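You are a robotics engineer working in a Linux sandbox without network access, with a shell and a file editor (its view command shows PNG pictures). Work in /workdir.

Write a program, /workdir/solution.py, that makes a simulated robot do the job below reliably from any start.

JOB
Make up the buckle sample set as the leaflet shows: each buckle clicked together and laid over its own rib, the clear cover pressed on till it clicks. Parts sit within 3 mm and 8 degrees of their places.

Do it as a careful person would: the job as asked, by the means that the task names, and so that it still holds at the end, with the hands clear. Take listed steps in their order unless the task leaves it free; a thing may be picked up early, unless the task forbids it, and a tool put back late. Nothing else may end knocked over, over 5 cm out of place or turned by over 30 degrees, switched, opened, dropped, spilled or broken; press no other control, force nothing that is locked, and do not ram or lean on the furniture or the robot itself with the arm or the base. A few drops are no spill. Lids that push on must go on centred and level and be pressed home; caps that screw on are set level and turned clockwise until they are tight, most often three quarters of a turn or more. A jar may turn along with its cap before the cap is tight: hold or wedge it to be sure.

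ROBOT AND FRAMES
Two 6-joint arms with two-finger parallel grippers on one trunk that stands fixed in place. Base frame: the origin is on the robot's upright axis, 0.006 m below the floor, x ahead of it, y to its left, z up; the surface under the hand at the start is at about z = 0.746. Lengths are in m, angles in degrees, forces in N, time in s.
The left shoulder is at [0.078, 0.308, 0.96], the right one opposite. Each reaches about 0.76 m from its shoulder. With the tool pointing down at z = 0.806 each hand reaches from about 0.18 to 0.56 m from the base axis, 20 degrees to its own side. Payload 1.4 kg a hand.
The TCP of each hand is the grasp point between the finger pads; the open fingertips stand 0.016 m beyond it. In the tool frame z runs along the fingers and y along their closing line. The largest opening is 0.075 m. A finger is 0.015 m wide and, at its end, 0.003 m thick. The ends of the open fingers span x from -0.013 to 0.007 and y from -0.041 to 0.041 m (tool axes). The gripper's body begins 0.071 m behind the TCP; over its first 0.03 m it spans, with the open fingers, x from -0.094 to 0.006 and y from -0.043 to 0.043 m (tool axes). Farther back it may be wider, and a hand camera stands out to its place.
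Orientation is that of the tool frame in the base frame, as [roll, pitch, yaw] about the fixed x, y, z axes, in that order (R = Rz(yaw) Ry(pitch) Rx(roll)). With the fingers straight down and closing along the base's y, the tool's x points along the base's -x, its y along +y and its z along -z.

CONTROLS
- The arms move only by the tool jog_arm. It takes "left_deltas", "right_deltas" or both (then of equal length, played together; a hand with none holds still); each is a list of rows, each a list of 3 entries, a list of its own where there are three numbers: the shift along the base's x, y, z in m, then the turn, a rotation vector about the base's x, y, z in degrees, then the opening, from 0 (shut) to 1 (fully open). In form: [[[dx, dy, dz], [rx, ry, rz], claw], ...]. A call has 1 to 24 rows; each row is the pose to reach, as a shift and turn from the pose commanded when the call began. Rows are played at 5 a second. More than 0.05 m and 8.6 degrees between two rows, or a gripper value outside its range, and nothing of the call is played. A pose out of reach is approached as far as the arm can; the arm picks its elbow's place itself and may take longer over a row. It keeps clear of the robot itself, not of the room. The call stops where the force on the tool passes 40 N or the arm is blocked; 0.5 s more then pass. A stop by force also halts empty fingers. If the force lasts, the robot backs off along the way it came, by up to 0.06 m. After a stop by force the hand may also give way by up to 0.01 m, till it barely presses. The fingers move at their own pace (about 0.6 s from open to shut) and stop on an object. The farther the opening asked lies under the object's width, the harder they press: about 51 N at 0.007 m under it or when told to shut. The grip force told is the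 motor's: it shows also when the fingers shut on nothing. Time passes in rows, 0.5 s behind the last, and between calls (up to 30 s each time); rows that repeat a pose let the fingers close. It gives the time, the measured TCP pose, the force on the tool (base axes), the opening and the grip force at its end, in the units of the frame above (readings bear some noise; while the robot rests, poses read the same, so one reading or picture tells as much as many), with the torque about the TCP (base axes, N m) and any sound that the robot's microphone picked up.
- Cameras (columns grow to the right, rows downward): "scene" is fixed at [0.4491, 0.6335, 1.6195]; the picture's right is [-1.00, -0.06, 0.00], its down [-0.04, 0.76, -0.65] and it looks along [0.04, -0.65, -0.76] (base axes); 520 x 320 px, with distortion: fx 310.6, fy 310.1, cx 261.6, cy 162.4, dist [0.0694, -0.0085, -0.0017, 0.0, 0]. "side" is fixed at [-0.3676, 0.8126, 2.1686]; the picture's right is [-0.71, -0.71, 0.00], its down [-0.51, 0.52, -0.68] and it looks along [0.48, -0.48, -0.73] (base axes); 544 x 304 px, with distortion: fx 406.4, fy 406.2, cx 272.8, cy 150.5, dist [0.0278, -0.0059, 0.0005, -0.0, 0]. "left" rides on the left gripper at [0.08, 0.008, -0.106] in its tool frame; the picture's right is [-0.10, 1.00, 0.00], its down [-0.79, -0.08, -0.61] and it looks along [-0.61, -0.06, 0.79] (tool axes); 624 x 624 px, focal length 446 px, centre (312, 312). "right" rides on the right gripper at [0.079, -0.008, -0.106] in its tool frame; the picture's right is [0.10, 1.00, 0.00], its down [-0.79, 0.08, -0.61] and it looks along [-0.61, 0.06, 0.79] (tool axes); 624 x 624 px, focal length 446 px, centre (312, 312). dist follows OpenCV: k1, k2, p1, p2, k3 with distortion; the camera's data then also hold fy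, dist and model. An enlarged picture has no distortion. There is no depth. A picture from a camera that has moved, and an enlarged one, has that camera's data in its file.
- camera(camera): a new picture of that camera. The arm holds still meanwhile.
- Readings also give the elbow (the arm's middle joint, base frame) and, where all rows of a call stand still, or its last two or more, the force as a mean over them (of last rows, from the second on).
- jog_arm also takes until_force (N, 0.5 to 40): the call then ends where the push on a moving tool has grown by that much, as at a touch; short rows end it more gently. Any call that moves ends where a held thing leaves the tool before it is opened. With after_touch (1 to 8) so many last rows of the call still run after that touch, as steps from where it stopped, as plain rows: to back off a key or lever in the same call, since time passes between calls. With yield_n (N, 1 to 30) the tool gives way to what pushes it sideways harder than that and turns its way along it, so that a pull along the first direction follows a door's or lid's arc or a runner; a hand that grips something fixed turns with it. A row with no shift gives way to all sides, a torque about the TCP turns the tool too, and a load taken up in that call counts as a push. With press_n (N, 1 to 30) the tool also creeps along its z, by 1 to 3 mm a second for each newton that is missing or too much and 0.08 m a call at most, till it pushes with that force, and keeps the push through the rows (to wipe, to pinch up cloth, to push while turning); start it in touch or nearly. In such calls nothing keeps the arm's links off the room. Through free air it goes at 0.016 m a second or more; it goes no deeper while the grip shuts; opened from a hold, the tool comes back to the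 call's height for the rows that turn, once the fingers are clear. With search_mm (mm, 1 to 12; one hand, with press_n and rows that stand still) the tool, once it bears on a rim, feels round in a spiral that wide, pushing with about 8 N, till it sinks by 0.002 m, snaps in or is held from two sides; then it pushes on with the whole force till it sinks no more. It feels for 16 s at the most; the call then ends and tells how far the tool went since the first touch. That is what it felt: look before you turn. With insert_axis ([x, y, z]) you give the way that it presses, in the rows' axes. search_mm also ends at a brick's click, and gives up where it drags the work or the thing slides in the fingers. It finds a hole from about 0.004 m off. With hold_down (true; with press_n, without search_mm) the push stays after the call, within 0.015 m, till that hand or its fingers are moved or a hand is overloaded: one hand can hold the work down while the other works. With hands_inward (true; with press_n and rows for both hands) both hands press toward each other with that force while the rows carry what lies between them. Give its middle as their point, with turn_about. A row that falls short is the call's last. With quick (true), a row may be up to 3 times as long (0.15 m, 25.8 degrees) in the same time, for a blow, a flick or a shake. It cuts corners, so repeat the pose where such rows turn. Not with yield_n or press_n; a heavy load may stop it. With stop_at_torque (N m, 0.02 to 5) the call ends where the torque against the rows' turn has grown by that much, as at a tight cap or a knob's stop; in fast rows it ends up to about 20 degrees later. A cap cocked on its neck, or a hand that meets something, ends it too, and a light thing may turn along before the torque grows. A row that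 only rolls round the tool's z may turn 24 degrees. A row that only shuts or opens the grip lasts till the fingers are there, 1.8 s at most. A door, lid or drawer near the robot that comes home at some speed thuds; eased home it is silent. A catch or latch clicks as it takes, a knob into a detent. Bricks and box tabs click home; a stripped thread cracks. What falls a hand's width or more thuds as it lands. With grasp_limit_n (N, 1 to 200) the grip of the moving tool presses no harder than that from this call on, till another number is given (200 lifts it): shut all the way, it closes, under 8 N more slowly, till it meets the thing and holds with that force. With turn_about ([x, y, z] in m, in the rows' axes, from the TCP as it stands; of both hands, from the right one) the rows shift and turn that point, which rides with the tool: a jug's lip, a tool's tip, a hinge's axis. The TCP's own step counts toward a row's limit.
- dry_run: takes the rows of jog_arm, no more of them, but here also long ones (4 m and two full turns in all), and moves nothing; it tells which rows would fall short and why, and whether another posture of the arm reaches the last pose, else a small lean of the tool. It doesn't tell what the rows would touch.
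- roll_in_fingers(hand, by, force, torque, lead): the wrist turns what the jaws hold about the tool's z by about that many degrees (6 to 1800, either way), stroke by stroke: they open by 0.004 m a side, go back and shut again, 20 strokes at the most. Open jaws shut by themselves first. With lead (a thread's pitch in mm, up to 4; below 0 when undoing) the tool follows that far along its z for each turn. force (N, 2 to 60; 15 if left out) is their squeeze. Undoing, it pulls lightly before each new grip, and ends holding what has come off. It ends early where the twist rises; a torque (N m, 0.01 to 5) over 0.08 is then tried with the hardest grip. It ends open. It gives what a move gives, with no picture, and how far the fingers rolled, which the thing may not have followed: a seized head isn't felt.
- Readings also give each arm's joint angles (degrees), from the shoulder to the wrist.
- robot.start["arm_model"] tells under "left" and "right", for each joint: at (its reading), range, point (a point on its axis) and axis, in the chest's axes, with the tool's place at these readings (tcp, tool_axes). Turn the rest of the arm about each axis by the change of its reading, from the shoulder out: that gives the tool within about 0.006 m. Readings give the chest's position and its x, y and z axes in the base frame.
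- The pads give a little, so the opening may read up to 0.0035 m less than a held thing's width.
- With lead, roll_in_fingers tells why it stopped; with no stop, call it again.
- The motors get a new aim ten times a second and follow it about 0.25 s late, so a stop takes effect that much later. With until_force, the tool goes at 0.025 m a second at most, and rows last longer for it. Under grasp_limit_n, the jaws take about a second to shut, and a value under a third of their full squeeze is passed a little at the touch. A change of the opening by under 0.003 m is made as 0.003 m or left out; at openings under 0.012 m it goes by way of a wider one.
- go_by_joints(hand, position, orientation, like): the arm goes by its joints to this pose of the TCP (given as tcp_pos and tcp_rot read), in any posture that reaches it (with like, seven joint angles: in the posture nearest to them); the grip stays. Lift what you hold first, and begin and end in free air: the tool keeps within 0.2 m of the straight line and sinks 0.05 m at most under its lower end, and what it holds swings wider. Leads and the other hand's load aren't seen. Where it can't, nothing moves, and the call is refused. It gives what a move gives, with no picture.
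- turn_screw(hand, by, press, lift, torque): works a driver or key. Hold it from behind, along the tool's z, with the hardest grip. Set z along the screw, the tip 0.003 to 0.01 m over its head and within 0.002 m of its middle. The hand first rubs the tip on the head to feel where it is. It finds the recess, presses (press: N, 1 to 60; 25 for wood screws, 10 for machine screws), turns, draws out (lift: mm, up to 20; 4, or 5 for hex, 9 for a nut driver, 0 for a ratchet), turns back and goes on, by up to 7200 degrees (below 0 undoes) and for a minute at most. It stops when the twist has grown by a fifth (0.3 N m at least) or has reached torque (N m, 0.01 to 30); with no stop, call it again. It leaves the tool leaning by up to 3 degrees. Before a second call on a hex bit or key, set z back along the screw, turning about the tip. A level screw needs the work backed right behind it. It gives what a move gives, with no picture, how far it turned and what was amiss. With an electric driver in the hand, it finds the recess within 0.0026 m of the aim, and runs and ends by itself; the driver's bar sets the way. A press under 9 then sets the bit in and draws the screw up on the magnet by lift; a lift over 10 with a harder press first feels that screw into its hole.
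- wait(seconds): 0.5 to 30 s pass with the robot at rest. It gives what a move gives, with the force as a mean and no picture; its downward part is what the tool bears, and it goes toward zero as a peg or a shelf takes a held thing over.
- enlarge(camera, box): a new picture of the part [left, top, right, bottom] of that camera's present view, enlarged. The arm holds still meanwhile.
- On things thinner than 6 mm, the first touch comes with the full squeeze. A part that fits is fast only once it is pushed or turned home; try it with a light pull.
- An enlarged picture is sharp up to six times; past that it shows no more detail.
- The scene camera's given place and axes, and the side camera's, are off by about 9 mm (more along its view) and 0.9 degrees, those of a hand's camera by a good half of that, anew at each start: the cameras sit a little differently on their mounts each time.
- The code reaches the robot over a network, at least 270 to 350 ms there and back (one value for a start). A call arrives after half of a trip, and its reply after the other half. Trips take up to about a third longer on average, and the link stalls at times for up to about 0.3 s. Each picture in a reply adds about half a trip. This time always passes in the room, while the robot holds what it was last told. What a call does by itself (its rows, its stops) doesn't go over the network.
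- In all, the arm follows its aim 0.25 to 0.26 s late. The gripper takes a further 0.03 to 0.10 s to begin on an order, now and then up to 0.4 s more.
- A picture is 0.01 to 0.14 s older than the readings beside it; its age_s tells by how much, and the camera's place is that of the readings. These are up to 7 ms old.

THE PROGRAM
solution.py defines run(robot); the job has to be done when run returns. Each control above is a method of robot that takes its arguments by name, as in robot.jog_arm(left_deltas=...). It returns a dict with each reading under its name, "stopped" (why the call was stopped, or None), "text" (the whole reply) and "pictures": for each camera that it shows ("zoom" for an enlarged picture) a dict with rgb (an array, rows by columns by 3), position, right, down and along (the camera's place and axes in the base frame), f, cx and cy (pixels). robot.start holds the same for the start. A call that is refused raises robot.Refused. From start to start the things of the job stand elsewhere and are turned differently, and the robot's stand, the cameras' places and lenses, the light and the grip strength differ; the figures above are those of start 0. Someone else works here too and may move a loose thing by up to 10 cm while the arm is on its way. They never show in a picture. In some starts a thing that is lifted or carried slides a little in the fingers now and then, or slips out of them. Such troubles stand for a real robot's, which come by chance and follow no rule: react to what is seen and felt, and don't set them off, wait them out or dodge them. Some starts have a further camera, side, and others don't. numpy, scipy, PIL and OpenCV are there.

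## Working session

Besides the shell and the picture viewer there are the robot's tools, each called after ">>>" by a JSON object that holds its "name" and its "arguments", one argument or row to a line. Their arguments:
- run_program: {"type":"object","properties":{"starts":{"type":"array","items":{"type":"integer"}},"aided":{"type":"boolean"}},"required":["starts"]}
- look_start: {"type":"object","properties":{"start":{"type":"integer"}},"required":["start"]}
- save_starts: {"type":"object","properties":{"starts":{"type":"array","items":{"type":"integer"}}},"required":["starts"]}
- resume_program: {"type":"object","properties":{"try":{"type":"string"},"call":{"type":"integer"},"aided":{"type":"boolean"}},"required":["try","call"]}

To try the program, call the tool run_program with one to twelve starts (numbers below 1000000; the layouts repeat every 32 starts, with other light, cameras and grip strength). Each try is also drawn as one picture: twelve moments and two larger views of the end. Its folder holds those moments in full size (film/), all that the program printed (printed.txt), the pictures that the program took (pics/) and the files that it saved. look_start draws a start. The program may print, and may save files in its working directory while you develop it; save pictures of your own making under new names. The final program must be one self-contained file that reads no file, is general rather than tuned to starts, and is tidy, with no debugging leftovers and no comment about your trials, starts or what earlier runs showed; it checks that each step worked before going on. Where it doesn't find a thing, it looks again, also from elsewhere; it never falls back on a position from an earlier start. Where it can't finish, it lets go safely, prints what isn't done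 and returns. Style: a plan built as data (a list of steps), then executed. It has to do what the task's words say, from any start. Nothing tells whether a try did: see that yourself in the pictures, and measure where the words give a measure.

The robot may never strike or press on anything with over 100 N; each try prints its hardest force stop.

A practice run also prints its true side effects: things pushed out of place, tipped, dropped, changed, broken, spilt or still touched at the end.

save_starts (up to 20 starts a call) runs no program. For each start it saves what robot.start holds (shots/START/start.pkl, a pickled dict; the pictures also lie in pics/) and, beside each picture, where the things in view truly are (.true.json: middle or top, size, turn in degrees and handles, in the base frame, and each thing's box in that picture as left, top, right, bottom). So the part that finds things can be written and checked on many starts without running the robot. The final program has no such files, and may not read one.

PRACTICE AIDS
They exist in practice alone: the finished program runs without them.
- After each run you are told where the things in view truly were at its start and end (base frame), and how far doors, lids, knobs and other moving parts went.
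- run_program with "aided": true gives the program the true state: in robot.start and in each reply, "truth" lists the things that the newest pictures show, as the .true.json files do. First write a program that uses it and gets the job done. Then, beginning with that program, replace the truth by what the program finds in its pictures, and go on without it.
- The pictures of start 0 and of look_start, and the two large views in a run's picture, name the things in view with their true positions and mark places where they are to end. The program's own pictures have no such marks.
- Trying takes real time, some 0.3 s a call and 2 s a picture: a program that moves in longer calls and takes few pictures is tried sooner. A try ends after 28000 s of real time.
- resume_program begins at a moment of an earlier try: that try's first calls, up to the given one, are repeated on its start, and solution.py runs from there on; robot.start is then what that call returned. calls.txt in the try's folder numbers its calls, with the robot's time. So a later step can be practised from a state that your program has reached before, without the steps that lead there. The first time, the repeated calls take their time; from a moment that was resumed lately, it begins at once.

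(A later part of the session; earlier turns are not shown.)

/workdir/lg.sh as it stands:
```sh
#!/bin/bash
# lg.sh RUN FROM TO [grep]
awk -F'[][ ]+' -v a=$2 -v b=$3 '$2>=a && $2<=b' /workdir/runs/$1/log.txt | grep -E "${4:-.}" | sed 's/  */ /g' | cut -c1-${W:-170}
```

```bash
cd /workdir && cat src/g_hands.py src/d_arm.py
```

```text
# ---------------------------------------------------------------- taking and setting down

class Hands:
    """Moves things about on the table."""

    def __init__(self, bench, eyes):
        self.bench, self.eyes = bench, eyes

    def obstacles(self, thing):
        """What the hand has to keep clear of when it takes this thing."""
        return [other for other in self.bench.others(thing) if not thing.rides(other)]

    def direct(self, thing, grasps, goal):
        """The first of these grasps with which the thing can also be set at its goal."""
        steepest = 36 if thing is self.bench.base else 16
        for grasp, yaw in itertools.product(grasps, range(0, 360, thing.period)):
            if (grasp.grip.fine and grasp.tilt <= steepest and grasp.arm.hand in thing.hands
                    and self.bench.admits(grasp.arm, goal @ rz(yaw) @ grasp.held, grasp.opening, [], 8)):
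                return grasp

    def handy(self, thing, X):
        """Whether a hand that may set the thing in its seat reaches it at this pose."""
        return any(leeway(hand, X @ hold(*grip[:4], 8)) > 4
                   for hand in thing.hands for grip in thing.grips if grip.fine)

    def free_poses(self, thing, goal):
        """Where the thing could be laid on the table, those on the way to its goal first."""
        bench, here, there = self.bench, thing.spot, apply(goal, thing.middle)
        spots = [np.array([x, y, bench.z]) for x in range(260, 580, 30) for y in range(-450, 451, 30)]
        choices = sorted(itertools.product(spots, range(-150, 181, 30)), key=lambda choice:
                         norm(choice[0] - here) + 1.5 * norm(choice[0] - there) + abs(choice[1]))
        poses = (thing.at(spot, yaw_of(goal) + yaw) for spot, yaw in choices)
        return (X for X in poses if bench.is_free(thing, X))

    def choose(self, thing, goal, aside=False):
        """A grasp for the thing and, unless it serves at the goal too, where to take a new hold."""
        bench, things = self.bench, self.bench.others(thing)
        grasps = bench.grasps(thing, footing(thing.pose), self.obstacles(thing), thing.steepest)
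        if not aside and self.direct(thing, grasps, goal):
            return self.direct(thing, grasps, goal), None
        first = {(grasp.arm, grasp.grip): grasp for grasp in grasps[::-1]}
        grasps = [grasp for grasp in grasps if first[grasp.arm, grasp.grip] is grasp][:4]
        stops = ((grasp, X) for X in self.free_poses(thing, goal) for grasp in grasps
                 if bench.admits(grasp.arm, X @ grasp.held, grasp.opening + 10, things, 8))
        nearest = None, None
        for grasp, X in itertools.islice(stops, 600 * bool(grasps)):
            nearest = nearest if nearest[0] else (grasp, X)
            if aside or self.handy(thing, X) and self.direct(thing, bench.grasps(thing, X, things, 8), goal):
                return grasp, X
        return nearest

    def fetch(self, thing, goal):
        """Gets a thing into a hand that can set it at its goal, and tells which."""
        for _ in range(8):
            grasp, stop = self.choose(thing, goal)
            if grasp is None:
                self.free(thing)
            elif self.take(thing, grasp):
                if stop is None:
                    return grasp.arm
                self.set_down(thing, stop)
        raise Trouble(f"the {thing.name} could not be brought within reach")

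    def free(self, thing):
        """Drags a thing nearer or, failing that, makes room for the hand round it."""
        if not thing.carrier and self.drag(thing):
            return
        for other in sorted(self.bench.in_the_way(thing, thing.pose, 150), key=lambda t: t.distance(thing.spot)):
            if not thing.rides(other) and self.move_aside(other):
                return
        thing.found = False
        raise Trouble(f"there is no way to take the {thing.name}")

    def strokes(self, arm, thing):
        """Poses with the shut fingers' tips on top of a thing, each with a free way toward the robot."""
        bench, others = self.bench, self.bench.others(thing)
        top = heading(arm.hand, apply(thing.pose, (*thing.grips[0][:2], thing.high[2] + 2)))
        for length, tilt, roll, veer in itertools.product((120, 60), range(30, 66, 5), (-95, 95),
                                                          (0, -25, 25, -50, 50)):
            T = top @ ry(-tilt) @ rz(roll) @ DOWN @ shift(1, 0, -TIP)
            ways = [shift(*-far * (top @ rz(veer))[:3, 0]) for far in range(0, length + 1, 20)]
            if (all(bench.admits(arm, way @ T, 0, others, 6) for way in ways)
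                    and not any(bench.in_the_way(thing, way @ thing.pose, 12) for way in ways[1:])
                    and bench.on_table(thing, ways[-1] @ thing.pose)):
                yield T, ways[-1]

    def drag(self, thing):
        """Draws a thing over the table with the fingertips, and tells whether there was a way to."""
        arm, expected = self.bench.nearest_arm(thing.spot), thing.spot
        T, way = next(self.strokes(arm, thing), (None, None))
        if T is None:
            return False
        arm.opening = 0
        self.bench.go(arm, arm.over(T, 45) @ shift(z=-30))
        self.eyes.locate(arm, thing)
        if norm(thing.spot - expected) < 25:
            T = shift(*thing.spot - expected) @ T
            arm.slide(arm.over(T, 15))
            arm.land(T, 15, touch=True)
            pressed = arm.over(arm.pose, -14)
            arm.follow(arm.line(arm.pose, pressed, 5) + arm.line(pressed, way @ pressed, 8))
            arm.slide(arm.over(way @ T, 45))
            thing.put(way @ thing.pose)
            arm.slide(arm.pose @ shift(z=-30))
            self.eyes.locate(arm, thing)
        return True

    def tow(self, housing, goal):
        """Slides the base to a pose by a housing that sits on its rib."""
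        bench, base = self.bench, self.bench.base
        way = shift(z=(base.pose - goal)[2, 3]) @ goal @ inv(level(base.pose))
        grasps = [grasp for grasp in bench.grasps(housing, level(housing.pose), self.obstacles(housing), 10)
                  if bench.admits(grasp.arm, way @ housing.pose @ grasp.held, grasp.opening, [])]
        if not grasps:
            raise Trouble("there is no way to move the base")
        if self.take(housing, grasps[0]):
            arm = housing.carrier
            arm.slide(way @ arm.pose, 6)
            base.put(goal)
            self.let_go(housing)
            self.eyes.locate(arm, housing)

    def move_aside(self, thing):
        """Lays a thing on a free place, and tells whether there was a way to take it."""
        grasp, stop = self.choose(thing, thing.pose, aside=True)
        if grasp and self.take(thing, grasp):
            self.set_down(thing, stop)
        return grasp is not None

    def take(self, thing, grasp):
        """Looks at a thing from close by and takes it, unless it lies otherwise than planned."""
        bench, arm, expected = self.bench, grasp.arm, thing.pose
        arm.opening = OPEN
        bench.go(arm, arm.over(footing(thing.pose) @ grasp.approach, 35) @ shift(z=-15))
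        self.eyes.locate(arm, thing)
        T = footing(thing.pose) @ grasp.approach
        if (norm(offset(expected, thing.pose)) > 30
                or not bench.admits(arm, T, grasp.opening, self.obstacles(thing), 2)):
            return False
        arm.opening = grasp.opening
        arm.slide(arm.over(T, 18))
        arm.land(T, 18)
        arm.grip(0)
        if abs(arm.width + 1 - grasp.grip.width) > 2.5:
            if grasp.tilt > 30:
                thing.steepest = grasp.tilt - 8
            raise Trouble(f"the fingers missed the {thing.name}")
        along, _, deeper = offset(T, arm.pose)[:3]
        thing.put(arm.pose @ inv(grasp.held @ shift(along, 0, deeper)), arm)
        self.eyes.check_load(arm.look(), arm)
        return True

    def set_down(self, thing, X):
        arm = thing.carrier
        self.bench.go(arm, arm.over(X @ inv(thing.place), 10))
        arm.dip(shift(z=-4) @ X, thing.place)
        self.let_go(thing)

    def put_aside(self, thing):
        """Lays a held thing on the nearest free place or, failing one, on what lies under it."""
        bench, arm = self.bench, thing.carrier
        poses = (X for X in self.free_poses(thing, thing.pose)
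                 if bench.admits(arm, X @ inv(thing.place), OPEN, bench.others(thing), 10))
        self.set_down(thing, next(poses, thing.at((*thing.spot[:2], bench.z), yaw_of(thing.pose))))

    def let_go(self, thing):
        arm = thing.carrier
        self.eyes.settle(thing, thing.pose)
        arm.grip(arm.width + 24)
        arm.slide(arm.over(arm.pose, 25), 8)
        arm.grip(OPEN)
# ---------------------------------------------------------------- one arm

OPEN = 75.0
FRICTION = np.array([0.47, 1.8, 0.85, 1.2, 0.87, 1.0])      # how far each joint trails its aim
BREAKAWAY = np.array([1.0, 2.4, 1.3, 1.5, 1.2, 1.4])        # how far the aim leads before it stirs
SCATTER = np.array([0.1, 0.3, 0.15, 0.1, 0.08, 0.1])        # how much a tap's step varies
LEAN = np.array([0.32, 0.0, 0.0, 0.6, 0.5, 0.55])           # takes up the gears' play on one side
SAG = np.array([0.0, 0.4, 0.1, 0.0, 0.0, 0.0])
SWIVEL, SHOULDER, ELBOW = np.eye(6)[:3]


class Trouble(Exception):
    """A step did not go as planned."""


class Arm:
    """Moves one arm by its joints and takes pictures with its camera.

    The joints stick, so a fine move has two parts: short taps bring the tool onto the arc along
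    which the shoulder alone lowers it to its goal, and then only the shoulder moves.
    """

    def __init__(self, robot, hand):
        self.robot, self.hand = robot, hand
        self.bias = np.zeros(6)                     # true minus read joint angles
        self.shortfall = 0.4                        # how far the shoulder stops short on its way down
        self.opening, self.adrift, self.parked, self.clicked = OPEN, True, False, False
        self.note(robot.start)
        self.aim, self.threshold = self.reading, np.tile(1.25 * BREAKAWAY, (2, 1))
        view = View(robot.start["pictures"][hand])
        self.given_mount = inv(self.pose) @ view.camera
        self.mount, self.mount_score = self.given_mount, 0.5
        self.fit_mount(view)

    def note(self, reply):
        self.reply = reply
        angles, sign = reply[self.hand + "_joint angles"], -SIDE[self.hand]
        q = np.array([sign * angles[0], angles[1], angles[3], angles[4],
                      sign * (90 - angles[5]), sign * angles[6]])
        J = jacobian(self.hand, q)[:3]              # the position is read finer than the angles
        rest = apply(inv(forward(self.hand, q)), 1000 * np.array(reply[self.hand + "_tcp_pos"]))
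        self.reading = q + J.T @ np.linalg.solve(J @ J.T + 16 * np.eye(3), rest)
        self.width = 1000 * reply[self.hand + "_width"]
        self.force = np.array(reply[self.hand + "_contact_force"])
        self.clicked |= bool(re.search("heard.*(snap|click)", reply["text"]))

    @property
    def joints(self):
        return self.reading + self.bias

    @property
    def pose(self):
        return forward(self.hand, self.joints)

    def aim_for(self, q):
        return np.clip(q - self.bias - SAG, JOINT_MIN - 7 * ELBOW + 1, JOINT_MAX - 1)

    def jog(self, rows, **options):
        self.note(self.robot.jog_arm(**{self.hand + "_deltas": rows}, **options))

    def play(self, path, first_opening=None):
        """Aims at these joint angles in turn; from `first_opening`, the fingers move by degrees."""
        aims = [self.aim]
        for q in path:
            aim = self.aim_for(q)
            step = offset(forward(self.hand, aims[-1]), forward(self.hand, aim))
            parts = int(max(norm(step[:3]) / 46, norm(step[3:]) / 8)) + 1
            aims += list(np.linspace(aims[-1], aim, parts + 1)[1:])
        openings = iter(np.linspace(first_opening or self.opening, self.opening, len(aims) - 1) / OPEN)
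        for first in range(1, len(aims), 24):
            start, rows = forward(self.hand, self.aim), []
            for aim in aims[first:first + 24]:
                T = forward(self.hand, aim)
                rows.append([((T - start)[:3, 3] / 1000).tolist(),
                             untwist(T @ inv(start))[3:].tolist(), float(next(openings))])
            self.jog(rows)
            self.aim, self.parked = aim, False
            if self.reply["stopped"] or "out of reach" in self.reply["text"]:
                self.aim, self.adrift = self.reading, True
                break
        if self.reply["stopped"]:
            raise Trouble(self.reply["stopped"])

    def press(self, force):
        """Pushes along the fingers with this force, which stays on."""
        self.jog([[[0, 0, 0], [0, 0, 0], self.opening / OPEN]] * 18, press_n=force)
        self.aim, self.adrift = self.reading, True

    def anchor(self):
        """In free air, gives the arm a known aim again after a stop or a press."""
        aim, T = self.reading, forward(self.hand, self.reading)
        angles = Rotation.from_matrix(T[:3, :3]).as_euler("xyz", degrees=True)
        self.note(self.robot.go_by_joints(
            hand=self.hand, position=(T[:3, 3] / 1000).tolist(), orientation=angles.tolist(),
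            like=list(self.reply[self.hand + "_joint angles"])))
        self.aim, self.adrift = aim, False

    def follow(self, path):
        """Leads each joint's aim by its friction, so that the arm itself goes along this path."""
        aims, lead, turned = [], np.zeros(6), self.joints
        for q in path:
            moves = np.abs(q - turned) > 0.25
            lead, turned = np.where(moves, np.sign(q - turned), lead), np.where(moves, q, turned)
            aims.append(q + lead * FRICTION)
        self.play(aims + aims[-1:] * 2 + [path[-1] + LEAN] * 2)

    def line(self, start, goal, pace):
        step = offset(start, goal)
        shares = eased(max(norm(step[:3]) / pace, norm(step[3:]) / 5))
        return [inverse(self.hand, start @ twist(step * s)) for s in shares]

    def slide(self, goal, pace=12):
        self.follow(self.line(self.pose, goal, pace))

    def route(self, goal):
        """Poses on a straight way to the goal that bends only to keep off the shoulder."""
        q0, q1 = self.joints, inverse(self.hand, goal)
        a, b = (T[:3, 3] - shoulder(self.hand) for T in (self.pose, goal))
        poses, nearest = [], min(norm(a[:2]), norm(b[:2]), 330)
        for s in eased(max(norm(b - a) / 36, np.abs(q1 - q0).max() / 7)):
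            p = a + s * (b - a)
            p[:2] *= max(nearest / norm(p[:2]), 1)
            poses.append(pose(forward(self.hand, q0 + s * (q1 - q0))[:3, :3], p + shoulder(self.hand)))
        return poses

    def travel(self, goal, floor):
        """Goes up, over and down to the goal, crossing with the TCP no lower than `floor`."""
        def raised(T):
            return shift(z=max(floor - T[2, 3], 0)) @ T
        path = self.line(self.pose, raised(self.pose), 18) if self.pose[2, 3] < floor - 5 else []
        if self.adrift:
            ahead = shift(15 * (self.pose[0, 3] < 330)) @ raised(self.pose)
            self.follow(path + self.line(raised(self.pose), ahead, 18))
            self.anchor()
            path = []
        path += [inverse(self.hand, raised(T)) for T in self.route(goal)]
        if goal[2, 3] < floor:
            path += self.line(raised(goal), goal, 18)
        self.follow(path)
        if (np.abs(self.reading - self.aim_for(path[-1])) > 2.5 * BREAKAWAY).any():
            self.adrift = True
            raise Trouble(f"the {self.hand} arm did not arrive")

    def over(self, goal, height):
        """The pose about that high on the shoulder's arc through the goal."""
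        arm_length = norm((goal[:3, 3] - shoulder(self.hand))[:2]) - 20
        return forward(self.hand, inverse(self.hand, goal) - SHOULDER * np.degrees(height / arm_length))

    def dipped(self, goal, point):
        """The posture in which the shoulder alone has brought `point` to the goal's height."""
        q = self.joints
        for _ in range(2):
            z0, z1 = ((forward(self.hand, q + d * SHOULDER) @ point)[2, 3] for d in (0, 0.1))
            q[1] += 0.1 * (goal[2, 3] - z0) / (z1 - z0)
        return q

    def dip(self, goal, point):
        """Moves by the shoulder alone till `point` is at the goal's height or rests on something."""
        q = self.dipped(goal, point)
        q[1] += self.shortfall * (q[1] > self.joints[1])
        self.follow(np.linspace(self.joints, q, int(2 * abs(q[1] - self.joints[1])) + 3)[1:])

    def tap(self, step):
        """Moves joints by small angles, each with one short pulse of its aim."""
        q, way, size = self.joints, np.sign(step), np.minimum(np.abs(step), 0.6)
        index = (way > 0).astype(int), np.arange(6)
        pulse = way * np.minimum(self.threshold[index] + 2 * size, 2.8 * BREAKAWAY)
        rest = q - 0.2 * LEAN
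        path = [rest]
        for group in np.array([[0, 0, 1, 0, 1, 1], [1, 1, 0, 1, 0, 0]]):
            if (group * way).any():
                path += [rest + group * pulse, rest - 0.3 * group * way * BREAKAWAY, rest]
        self.play(path + [q + (1 + SWIVEL) / 2 * way * size + LEAN] * 2)
        went = (self.joints - q) * way
        change = np.clip(size - went + 0.1 * (went < 0.05), -0.25, 0.25) * np.abs(way)
        self.threshold[index] = np.clip(self.threshold[index] + change, 0.5 * BREAKAWAY, 2.5 * BREAKAWAY)

    def inch(self, goal, point, within, height):
        """Brings `point`, a pose in the tool's frame, onto the shoulder's arc through the goal.

        It stays about `height` over the goal. Tells how many moves brought it `within` the limits, if any.
        """
        for moves in range(12):
            q = self.dipped(goal, point)
            miss = offset(forward(self.hand, q) @ point, goal)
            too_high = (self.pose @ point)[2, 3] - goal[2, 3] - height
            if np.abs(miss / within).max() < 1 and too_high < 12:
                return moves
            step = best_tap(jacobian(self.hand, q, point) / np.c_[list(within)], miss / within)
            if np.abs(step).max() > 1.4 and moves % 3 == 0:
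                self.slide(self.over(goal @ inv(point), height + 3))
            elif too_high < -4 or too_high > 8:
                self.dip(shift(z=height + 1 + (moves if too_high < 0 else 0)) @ goal, point)
            else:
                self.tap(step)
        return None

    def land(self, goal, height, touch=False):
        """Brings the empty tool down to a pose from about that high over it, or till it may `touch`."""
        upright = shift(*goal[:3, 3])
        point = inv(goal) @ upright
        limits = (2, 2, 1, 2.5, 2.5, 3), (3.5, 3.5, 1, 4, 4, 5)
        if all(self.inch(upright, point, within, height) is None for within in limits):
            raise Trouble(f"the {self.hand} hand does not come to its place")
        for _ in range(4):
            self.dip(upright, point)
            short = (self.dipped(upright, point) - self.joints)[1]
            if not touch:
                self.shortfall = np.clip(self.shortfall + np.clip(short / 2, -0.25, 0.25), 0, 0.9)
            if self.pose[2, 3] < goal[2, 3] + (4.5 if touch else 2):
                return
        if self.pose[2, 3] > goal[2, 3] + 7:
            raise Trouble(f"the {self.hand} hand has come down on something")

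    def grip(self, opening, rows=0):
        """Moves the fingers, and eases off whatever the hand was pressing on."""
        self.opening = min(opening, OPEN)
        self.play([self.joints + LEAN] * (rows or 5), rows and self.width + 6)

    def fit_mount(self, view):
        """Finds where the camera truly sits on the hand, from the fingers in its view."""
        fit = Fit(view.bare(), finger_shape(self.width), view.camera @ inv(self.given_mount),
                  (6, 4, 6, 0.3, 0.3, 0.3), (12, 8, 5, 3, 2, 1, 1))
        if fit.score > self.mount_score:
            self.mount, self.mount_score = inv(fit.pose) @ view.camera, fit.score

    def look(self, point=None, radius=None):
        return take_view(self.robot, self.hand, self.pose @ self.mount, point, radius,
                         [(hand_solids(self.width), self.pose)])


def best_tap(J, miss):
    """The joint steps that make up most of a miss across the shoulder's arc with least scatter."""
    across = np.eye(6) - np.outer(J[:, 1] / J[2, 1], np.eye(6)[2])
    choices = []
    for used in list(itertools.product((0, 1), (0,), *[(0, 1)] * 4))[1:]:
        A = across @ J * used
        step = np.linalg.solve(A.T @ A + 0.05 * np.eye(6), A.T @ across @ miss)
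        rest = np.abs(across @ miss - A @ step)
        cost = rest @ rest + np.sum((A * SCATTER) ** 2) + 0.1 * sum(used)
        choices.append((cost + 30 * max(rest.max() - 0.8, 0), step))
    return min(choices, key=lambda choice: choice[0])[1]
```

```bash
cd /workdir && ./lg.sh 044_start70 270 345; cat exp/o.py exp/trace.py
```

```text
[273 663] choose black tongue ('right', 'yaw', 90, 'x', 0, 'tilt', 0, 73.0, None)
[275 666] locate r v083 black tongue:1.00/255 [ 288.8 89.5 1.3 -112.9 0.6]
[277 672] land [-1.67 0.93 -0.42] [-0.03 0.26 -0.06] F [ 1.1 1.8 -0.2]
[278 674] grip 48.2
[279 674] take width 48.2 49
[281 679] watch v085 base:0.96/180 black tongue:1.00/136 seat[-10.23 -2.83 21.1 -0.32 3.55 -0.05] B [ 358.5 -13.9 -0.4 -138.9 0.4]
[283 682] watch v086 base:0.98/205 black tongue:1.00/135 seat[-10.75 -1.54 21.12 0.07 3.61 -0.05] B [ 357.9 -13.6 -0.6 -138.8 0.4]
[285 687] watch v087 base:0.96/99 black tongue:0.96/146 seat[ 0.55 -1.09 0.88 0.36 -0.14 -0.15] B [ 357.9 -13.8 -1.4 -138.7 0.2]
[287 691] watch v088 base:0.97/183 black tongue:0.98/120 seat[-0.56 12.62 -0.12 0.45 0.1 -2.34] B [ 359.4 -14.2 -0.3 -139. 0.3]
[291 699] locate r v089 base:0.99/231 black tongue:1.00/182 seat[-0.68 12.28 0.11 0.51 0.01 -2.02]
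[291 699] STEP push the black tongue in cpu 56
[294 707] locate r v090 base:0.87/291 black housing:0.94/138 black tongue:0.77/265 seat[-0.64 11.25 0.09 0.5 0. -1.94]
[296 722] land [-2.1 -1.56 -0.13] [-0.42 0.15 0.36] F [-0.5 -0.1 0. ]
[299 729] locate r v091 base:0.92/443 black housing:0.79/76 black tongue:0.93/147 seat[-9.52 35.53 -7. -5.33 13.72 3.23]
[299 729] STEP lay the black housing over its rib cpu 71
[299 729] choose black housing ('left', 'yaw', 90, 'x', 0, 'tilt', 16, 73.0, None)
[303 749] locate l v092 base:0.69/51 black housing:0.81/77 seat[ -3.89 -10. 10.99 0.09 0.02 0.24]
[305 758] land [ 0.39 2.67 -1.1 ] [ 0.45 0.13 -0.46] F [-0.3 0.5 0.5]
[306 759] grip 35.6
[306 759] take width 35.6 49
[306 759] !! lay the black housing over its rib: the fingers missed the black housing
[306 759] STEP let go safely cpu 74
[308 764] STEP lay the black housing over its rib cpu 74
[308 764] choose black housing ('left', 'yaw', 90, 'x', 0, 'tilt', 2, 73.0, None)
[310 767] locate l v093 base:0.99/140 black housing:0.83/72 seat[-2.22 -4.01 5.12 16.88 9.96 3.81]
[312 775] land [0.88 1.59 0.53] [ 0.45 0.33 -0.46] F [-0.5 0.6 0.3]
[313 777] grip 0.0
[313 777] take width 0.0 49
[313 777] !! lay the black housing over its rib: the fingers missed the black housing
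[313 777] STEP let go safely cpu 76
[315 781] STEP lay the black housing over its rib cpu 76
[315 781] choose black housing ('left', 'yaw', 90, 'x', 0, 'tilt', 2, 73.0, None)
[317 784] locate l v094 base:1.00/119 black housing:0.71/77 seat[ 2.17 -11.9 7.18 14.34 -9.03 -6.82]
[320 800] land [-0.5 1.53 -2.26] [-0.04 0.03 0.02] F [-0.2 0. -0.1]
[321 801] grip 0.0
[321 801] take width 0.0 49
[321 801] !! lay the black housing over its rib: the fingers missed the black housing
[321 801] STEP let go safely cpu 83
[323 806] STEP lay the black housing over its rib cpu 83
[323 806] choose black housing ('left', 'yaw', 90, 'x', 0, 'tilt', 2, 73.0, None)
[325 808] locate l v095 base:0.95/75 black housing:0.81/77 seat[ -3.88 -10.94 12.49 -0.45 0.03 1.16]
[327 817] land [0.6 1.88 1.68] [ 0.63 0.07 -0.45] F [-1.9 1.4 0.2]
[328 819] grip 0.0
[328 819] take width 0.0 49
[328 819] !! lay the black housing over its rib: the fingers missed the black housing
[328 819] STEP let go safely cpu 85
[330 823] STEP take the hands away cpu 85
[332 830] !! Not done: lay the black housing over its rib; line up the black tongue; push the black tongue in; click the black buckle shut; check the buckles; press the c
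[332 830] END real 940 cpu 85
MOST_FAILURES=4
# ---- development only: tracing, overlays, saved states
import pickle,time,io,traceback,sys
np.set_printoptions(precision=2,suppress=True,linewidth=200)
DBG=dict(n=0,calls=0,t=0,job=None,fits=[],view=None,truth={})
STOP_AFTER=globals().get('STOP_AFTER'); VERBOSE=globals().get('VERBOSE',0)
import builtins
def log(*a):
    with open('log.txt','a') as f: builtins.print(f"[{DBG['calls']:3d} {DBG['t']:4.0f}]",*a,file=f)
def print(*a): log('!!',*a); builtins.print(f"[{DBG['calls']}]",*[str(x)[:150] for x in a])
class Proxy:
    def __init__(s,r): s.r=r; s.start=r.start; s.Refused=r.Refused
    def __getattr__(s,k):
        def f(**kw):
            DBG['calls']+=1; r=getattr(s.r,k)(**kw); DBG['t']=r.get('time_s',DBG['t'])
            x=[l for l in r['text'].split('\n') if l and not l.startswith(('time_s','left_','right_','chest','stops so far','left joints allow','right joints allow'))] if k not in('camera','enlarge') else 0
            if x: log('   <',k,x)
            for t in r.get('truth') or []: DBG['truth'][t['name']]=t
            return r
        return f
def flush():
    v=DBG['view']
    if v is None: return
    img=(255*(np.clip(v.rgb[...,::-1],0,255)/255)**.75).astype(np.uint8).copy(); y=12
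    for name,S,X,scr,sc in DBG['fits']:
        P,_,_,_,o,_=S.seen_from(v,X,scr)
        for p,oo in zip(v.project(apply(X,P)),o): cv2.circle(img,tuple(int(a) for a in p*16),12,(255,0,255) if oo else (255,255,0),-1,cv2.LINE_AA,4)
        y+=14; cv2.putText(img,f'{name} {sc:.2f}',(3,y),0,.45,(255,0,0),1)
    cv2.imwrite(f"v{DBG['n']:03d}.jpg",img)
    pickle.dump(dict(jpg=cv2.imencode('.png',v.rgb.astype(np.uint8))[1],f=v.f,centre=v.centre,camera=v.camera,screens=v.screens,fits=[(f[0],f[2],f[3],f[4]) for f in DBG['fits']],state=DBG['vstate']),open(f"v{DBG['n']:03d}.pkl",'wb'))
    DBG['view']=None; DBG['fits']=[]
_take=take_view
def take_view(*a,**k):
    flush(); DBG['n']+=1; DBG['view']=_take(*a,**k); b=DBG['job'].bench
    DBG['vstate']=dict(z=b.z,things={t.name:(t.pose,getattr(t.carrier,'name',getattr(t.carrier,'hand',None)),t.found) for t in b.things if t.place is not None},arms={a.hand:(a.pose,a.width) for a in b.arms})
    return DBG['view']
_fit=Fit.__init__
def fit_init(s,view,shape,guess,spread,reaches,screens=(),prior=None):
    _fit(s,view,shape,guess,spread,reaches,screens,prior)
    if view is DBG['view']:
        name=next((t.name for t in DBG['job'].bench.things if t.shape is shape),'base' if isinstance(shape,Group) else '?'); old=[f for f in DBG['fits'] if f[0]==name]
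        if not old or old[0][4]<s.score: DBG['fits']=[f for f in DBG['fits'] if f[0]!=name]+[(name,shape,s.pose,screens,s.score)]; DBG['cnt',name]=s.count
Fit.__init__=fit_init
def scores(): return f"v{DBG['n']:03d} "+' '.join(f"{f[0]}:{f[4]:.2f}/{DBG['cnt',f[0]]}" for f in DBG['fits'])
def where(t):
    b=DBG['job'].bench
    if t.place is None: return None
    if t.seat is not None and b.base.distance(t.spot)<30: return 'seat'+str(offset(b.seat(t),t.pose))
    return str(np.r_[t.spot[:2],t.spot[2]-b.z,yaw_of(t.pose),slope_of(t.pose)].round(1))
def after(cls,name,fn):
    old=getattr(cls,name)
    def f(s,*a,**k):
        r='!'
        try: r=old(s,*a,**k); return r
        finally: fn(s,r,*a)
    setattr(cls,name,f)
after(Eyes,'locate',lambda s,r,arm,*t:log('  locate',arm.hand[0],scores(),where(t[-1])))
after(Eyes,'spot',lambda s,r,look,view,things:log('  spot',f"v{DBG['n']:03d}",'missing',[t.name for t in things if not t.found]))
after(Eyes,'search',lambda s,r,view,t,spot,*a:sys._getframe(2).f_code.co_name in('spot','<dictcomp>') and log('    search',f"v{DBG['n']:03d}",t.name,spot.round(),round(r.score,2),r.count))
after(Eyes,'fit_base',lambda s,r,v:log('  fit_base',scores(),untwist(r.pose).round()))
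after(Eyes,'map_table',lambda s,r:log('  cameras',[offset(camera_pose(s.robot.start['pictures'][n]),c)[3:] for n,c in s.cameras.items()]))
after(Eyes,'survey',lambda s,r,things:[log('   ',t.name,where(t)) for t in things])
after(Job,'watch',lambda s,r,arm:log('  watch',scores(),where(s.bench.load(arm)),'B',where(s.bench.base)))
after(Hands,'choose',lambda s,r,t,*a:log('  choose',t.name,r[0] and r!='!' and (r[0].arm.hand,'yaw',r[0].grip.yaw,'x',round(r[0].grip.x),'tilt',r[0].tilt,r[0].opening,None if r[1] is None else np.r_[r[1][:2,3],yaw_of(r[1])].round())))
after(Hands,'take',lambda s,r,t,g:log('  take width',round(g.arm.width,1),g.grip.width))
after(Hands,'drag',lambda s,r,t:log('  drag',r,where(t)))
after(Job,'inspect',lambda s,r:log('  inspect',*map(where,s.bench.housings.values())))
after(Arm,'land',lambda s,r,T,*a:log('  land',(s.pose-T)[:3,3],offset(T,s.pose)[3:],'F',s.force))
after(Arm,'grip',lambda s,r,o:o==0 and log('   grip',round(s.width,1)))
if VERBOSE: after(Arm,'play',lambda s,r,p,*a:log('    P',s.hand[0],len(p),s.pose[:3,3].round(1),s.reading.round(0),'read-aim',s.reading-s.aim,s.force,s.reply[s.hand+'_wrist_torque']))
_tap=Arm.tap
def tap(s,step):
    q=s.joints; th=s.threshold[(step>0).astype(int),np.arange(6)]; L=sys._getframe(1).f_locals; lead=s.aim-s.reading; _tap(s,step)
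    pickle.dump(dict(call=DBG['calls'],hand=s.hand,q=q,step=step,th=th,went=s.joints-q,lead=lead,F=s.force,**{k:L.get(k) for k in('miss','within','moves','too_high')}),open('taps.pkl','ab'))
Arm.tap=tap
_follow=Arm.follow
def follow(s,path):
    q0=s.joints; _follow(s,path); pickle.dump((s.hand,sys._getframe(1).f_code.co_name,q0,np.array(path),s.joints,s.reading-s.aim,s.force,s.reply[s.hand+'_wrist_torque']),open('moves.pkl','ab'))
Arm.follow=follow
_solve=solve_biases
def solve_biases(*a):
    r=_solve(*a); log('  biases',r[0],untwist(r[1]),'misfit',round(r[2],1),[round(a.mount_score,2) for a in DBG['job'].bench.arms]); return r
def objects(job): return [job,job.bench,job.eyes,job.hands,*job.bench.arms,*job.bench.things,job.bench.site,*BUCKLES]
SKIP=('hands','robot','shape','grips','reply','seat','host','low','high','middle','radius','underside','period','fallen')
def save(job):
    O=objects(job)
    class P(pickle.Pickler):
        def persistent_id(s,o): return next((i for i,x in enumerate(O) if x is o),None)
    lens={n:{k:(np.zeros(v.shape[:2]+(0,)) if k=='rgb' else v) for k,v in p.items()} for n,p in job.eyes.robot.start['pictures'].items()}
    with open(f"state_{DBG['calls']}.pkl",'wb') as f: P(f).dump(([{k:v for k,v in vars(o).items() if k not in SKIP} for o in O[:-3]],DBG['calls'],DBG['n'],lens))
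def load(job):
    O=objects(job)
    class U(pickle.Unpickler):
        def persistent_load(s,i): return O[i]
    V,DBG['calls'],DBG['n'],lens=U(io.BytesIO(STATE)).load()
    for o,v in zip(O,V): vars(o).update(v)
    job.eyes.robot.start['pictures']={n:{**p,'rgb':np.zeros(p['rgb'].shape[:2]+(3,),np.uint8)} for n,p in lens.items()}
_plan=make_plan
def make_plan(job):
    DBG['job']=job
    if 'STATE' in globals(): load(job)
    def traced(step):
        def f():
            log('STEP',step.title,'cpu',round(time.process_time())); save(job); step.action()
            if STOP_AFTER and STOP_AFTER in step.title: raise KeyboardInterrupt
        return step._replace(action=f)
    if 'experiment' in globals(): experiment(job); raise KeyboardInterrupt
    return [traced(s) for s in _plan(job)]
_run=run
def run(robot):
    p=Proxy(robot); t0=time.time()
    if 'STATE' in globals():
        class U(pickle.Unpickler):
            def persistent_load(s,i): return i
        lens=U(io.BytesIO(STATE)).load()[3]; p.start=dict(robot.start if 'left_width' in robot.start else robot.wait(seconds=.5))
        p.start['pictures']={n:{**q,'rgb':np.zeros(q['rgb'].shape[:2]+(3,),np.uint8)} for n,q in lens.items()}
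    try: _run(p)
    except KeyboardInterrupt: pass
    except Exception: traceback.print_exc(file=sys.stdout)
    flush(); save(DBG['job']); log('END real',round(time.time()-t0),'cpu',round(time.process_time()))
```

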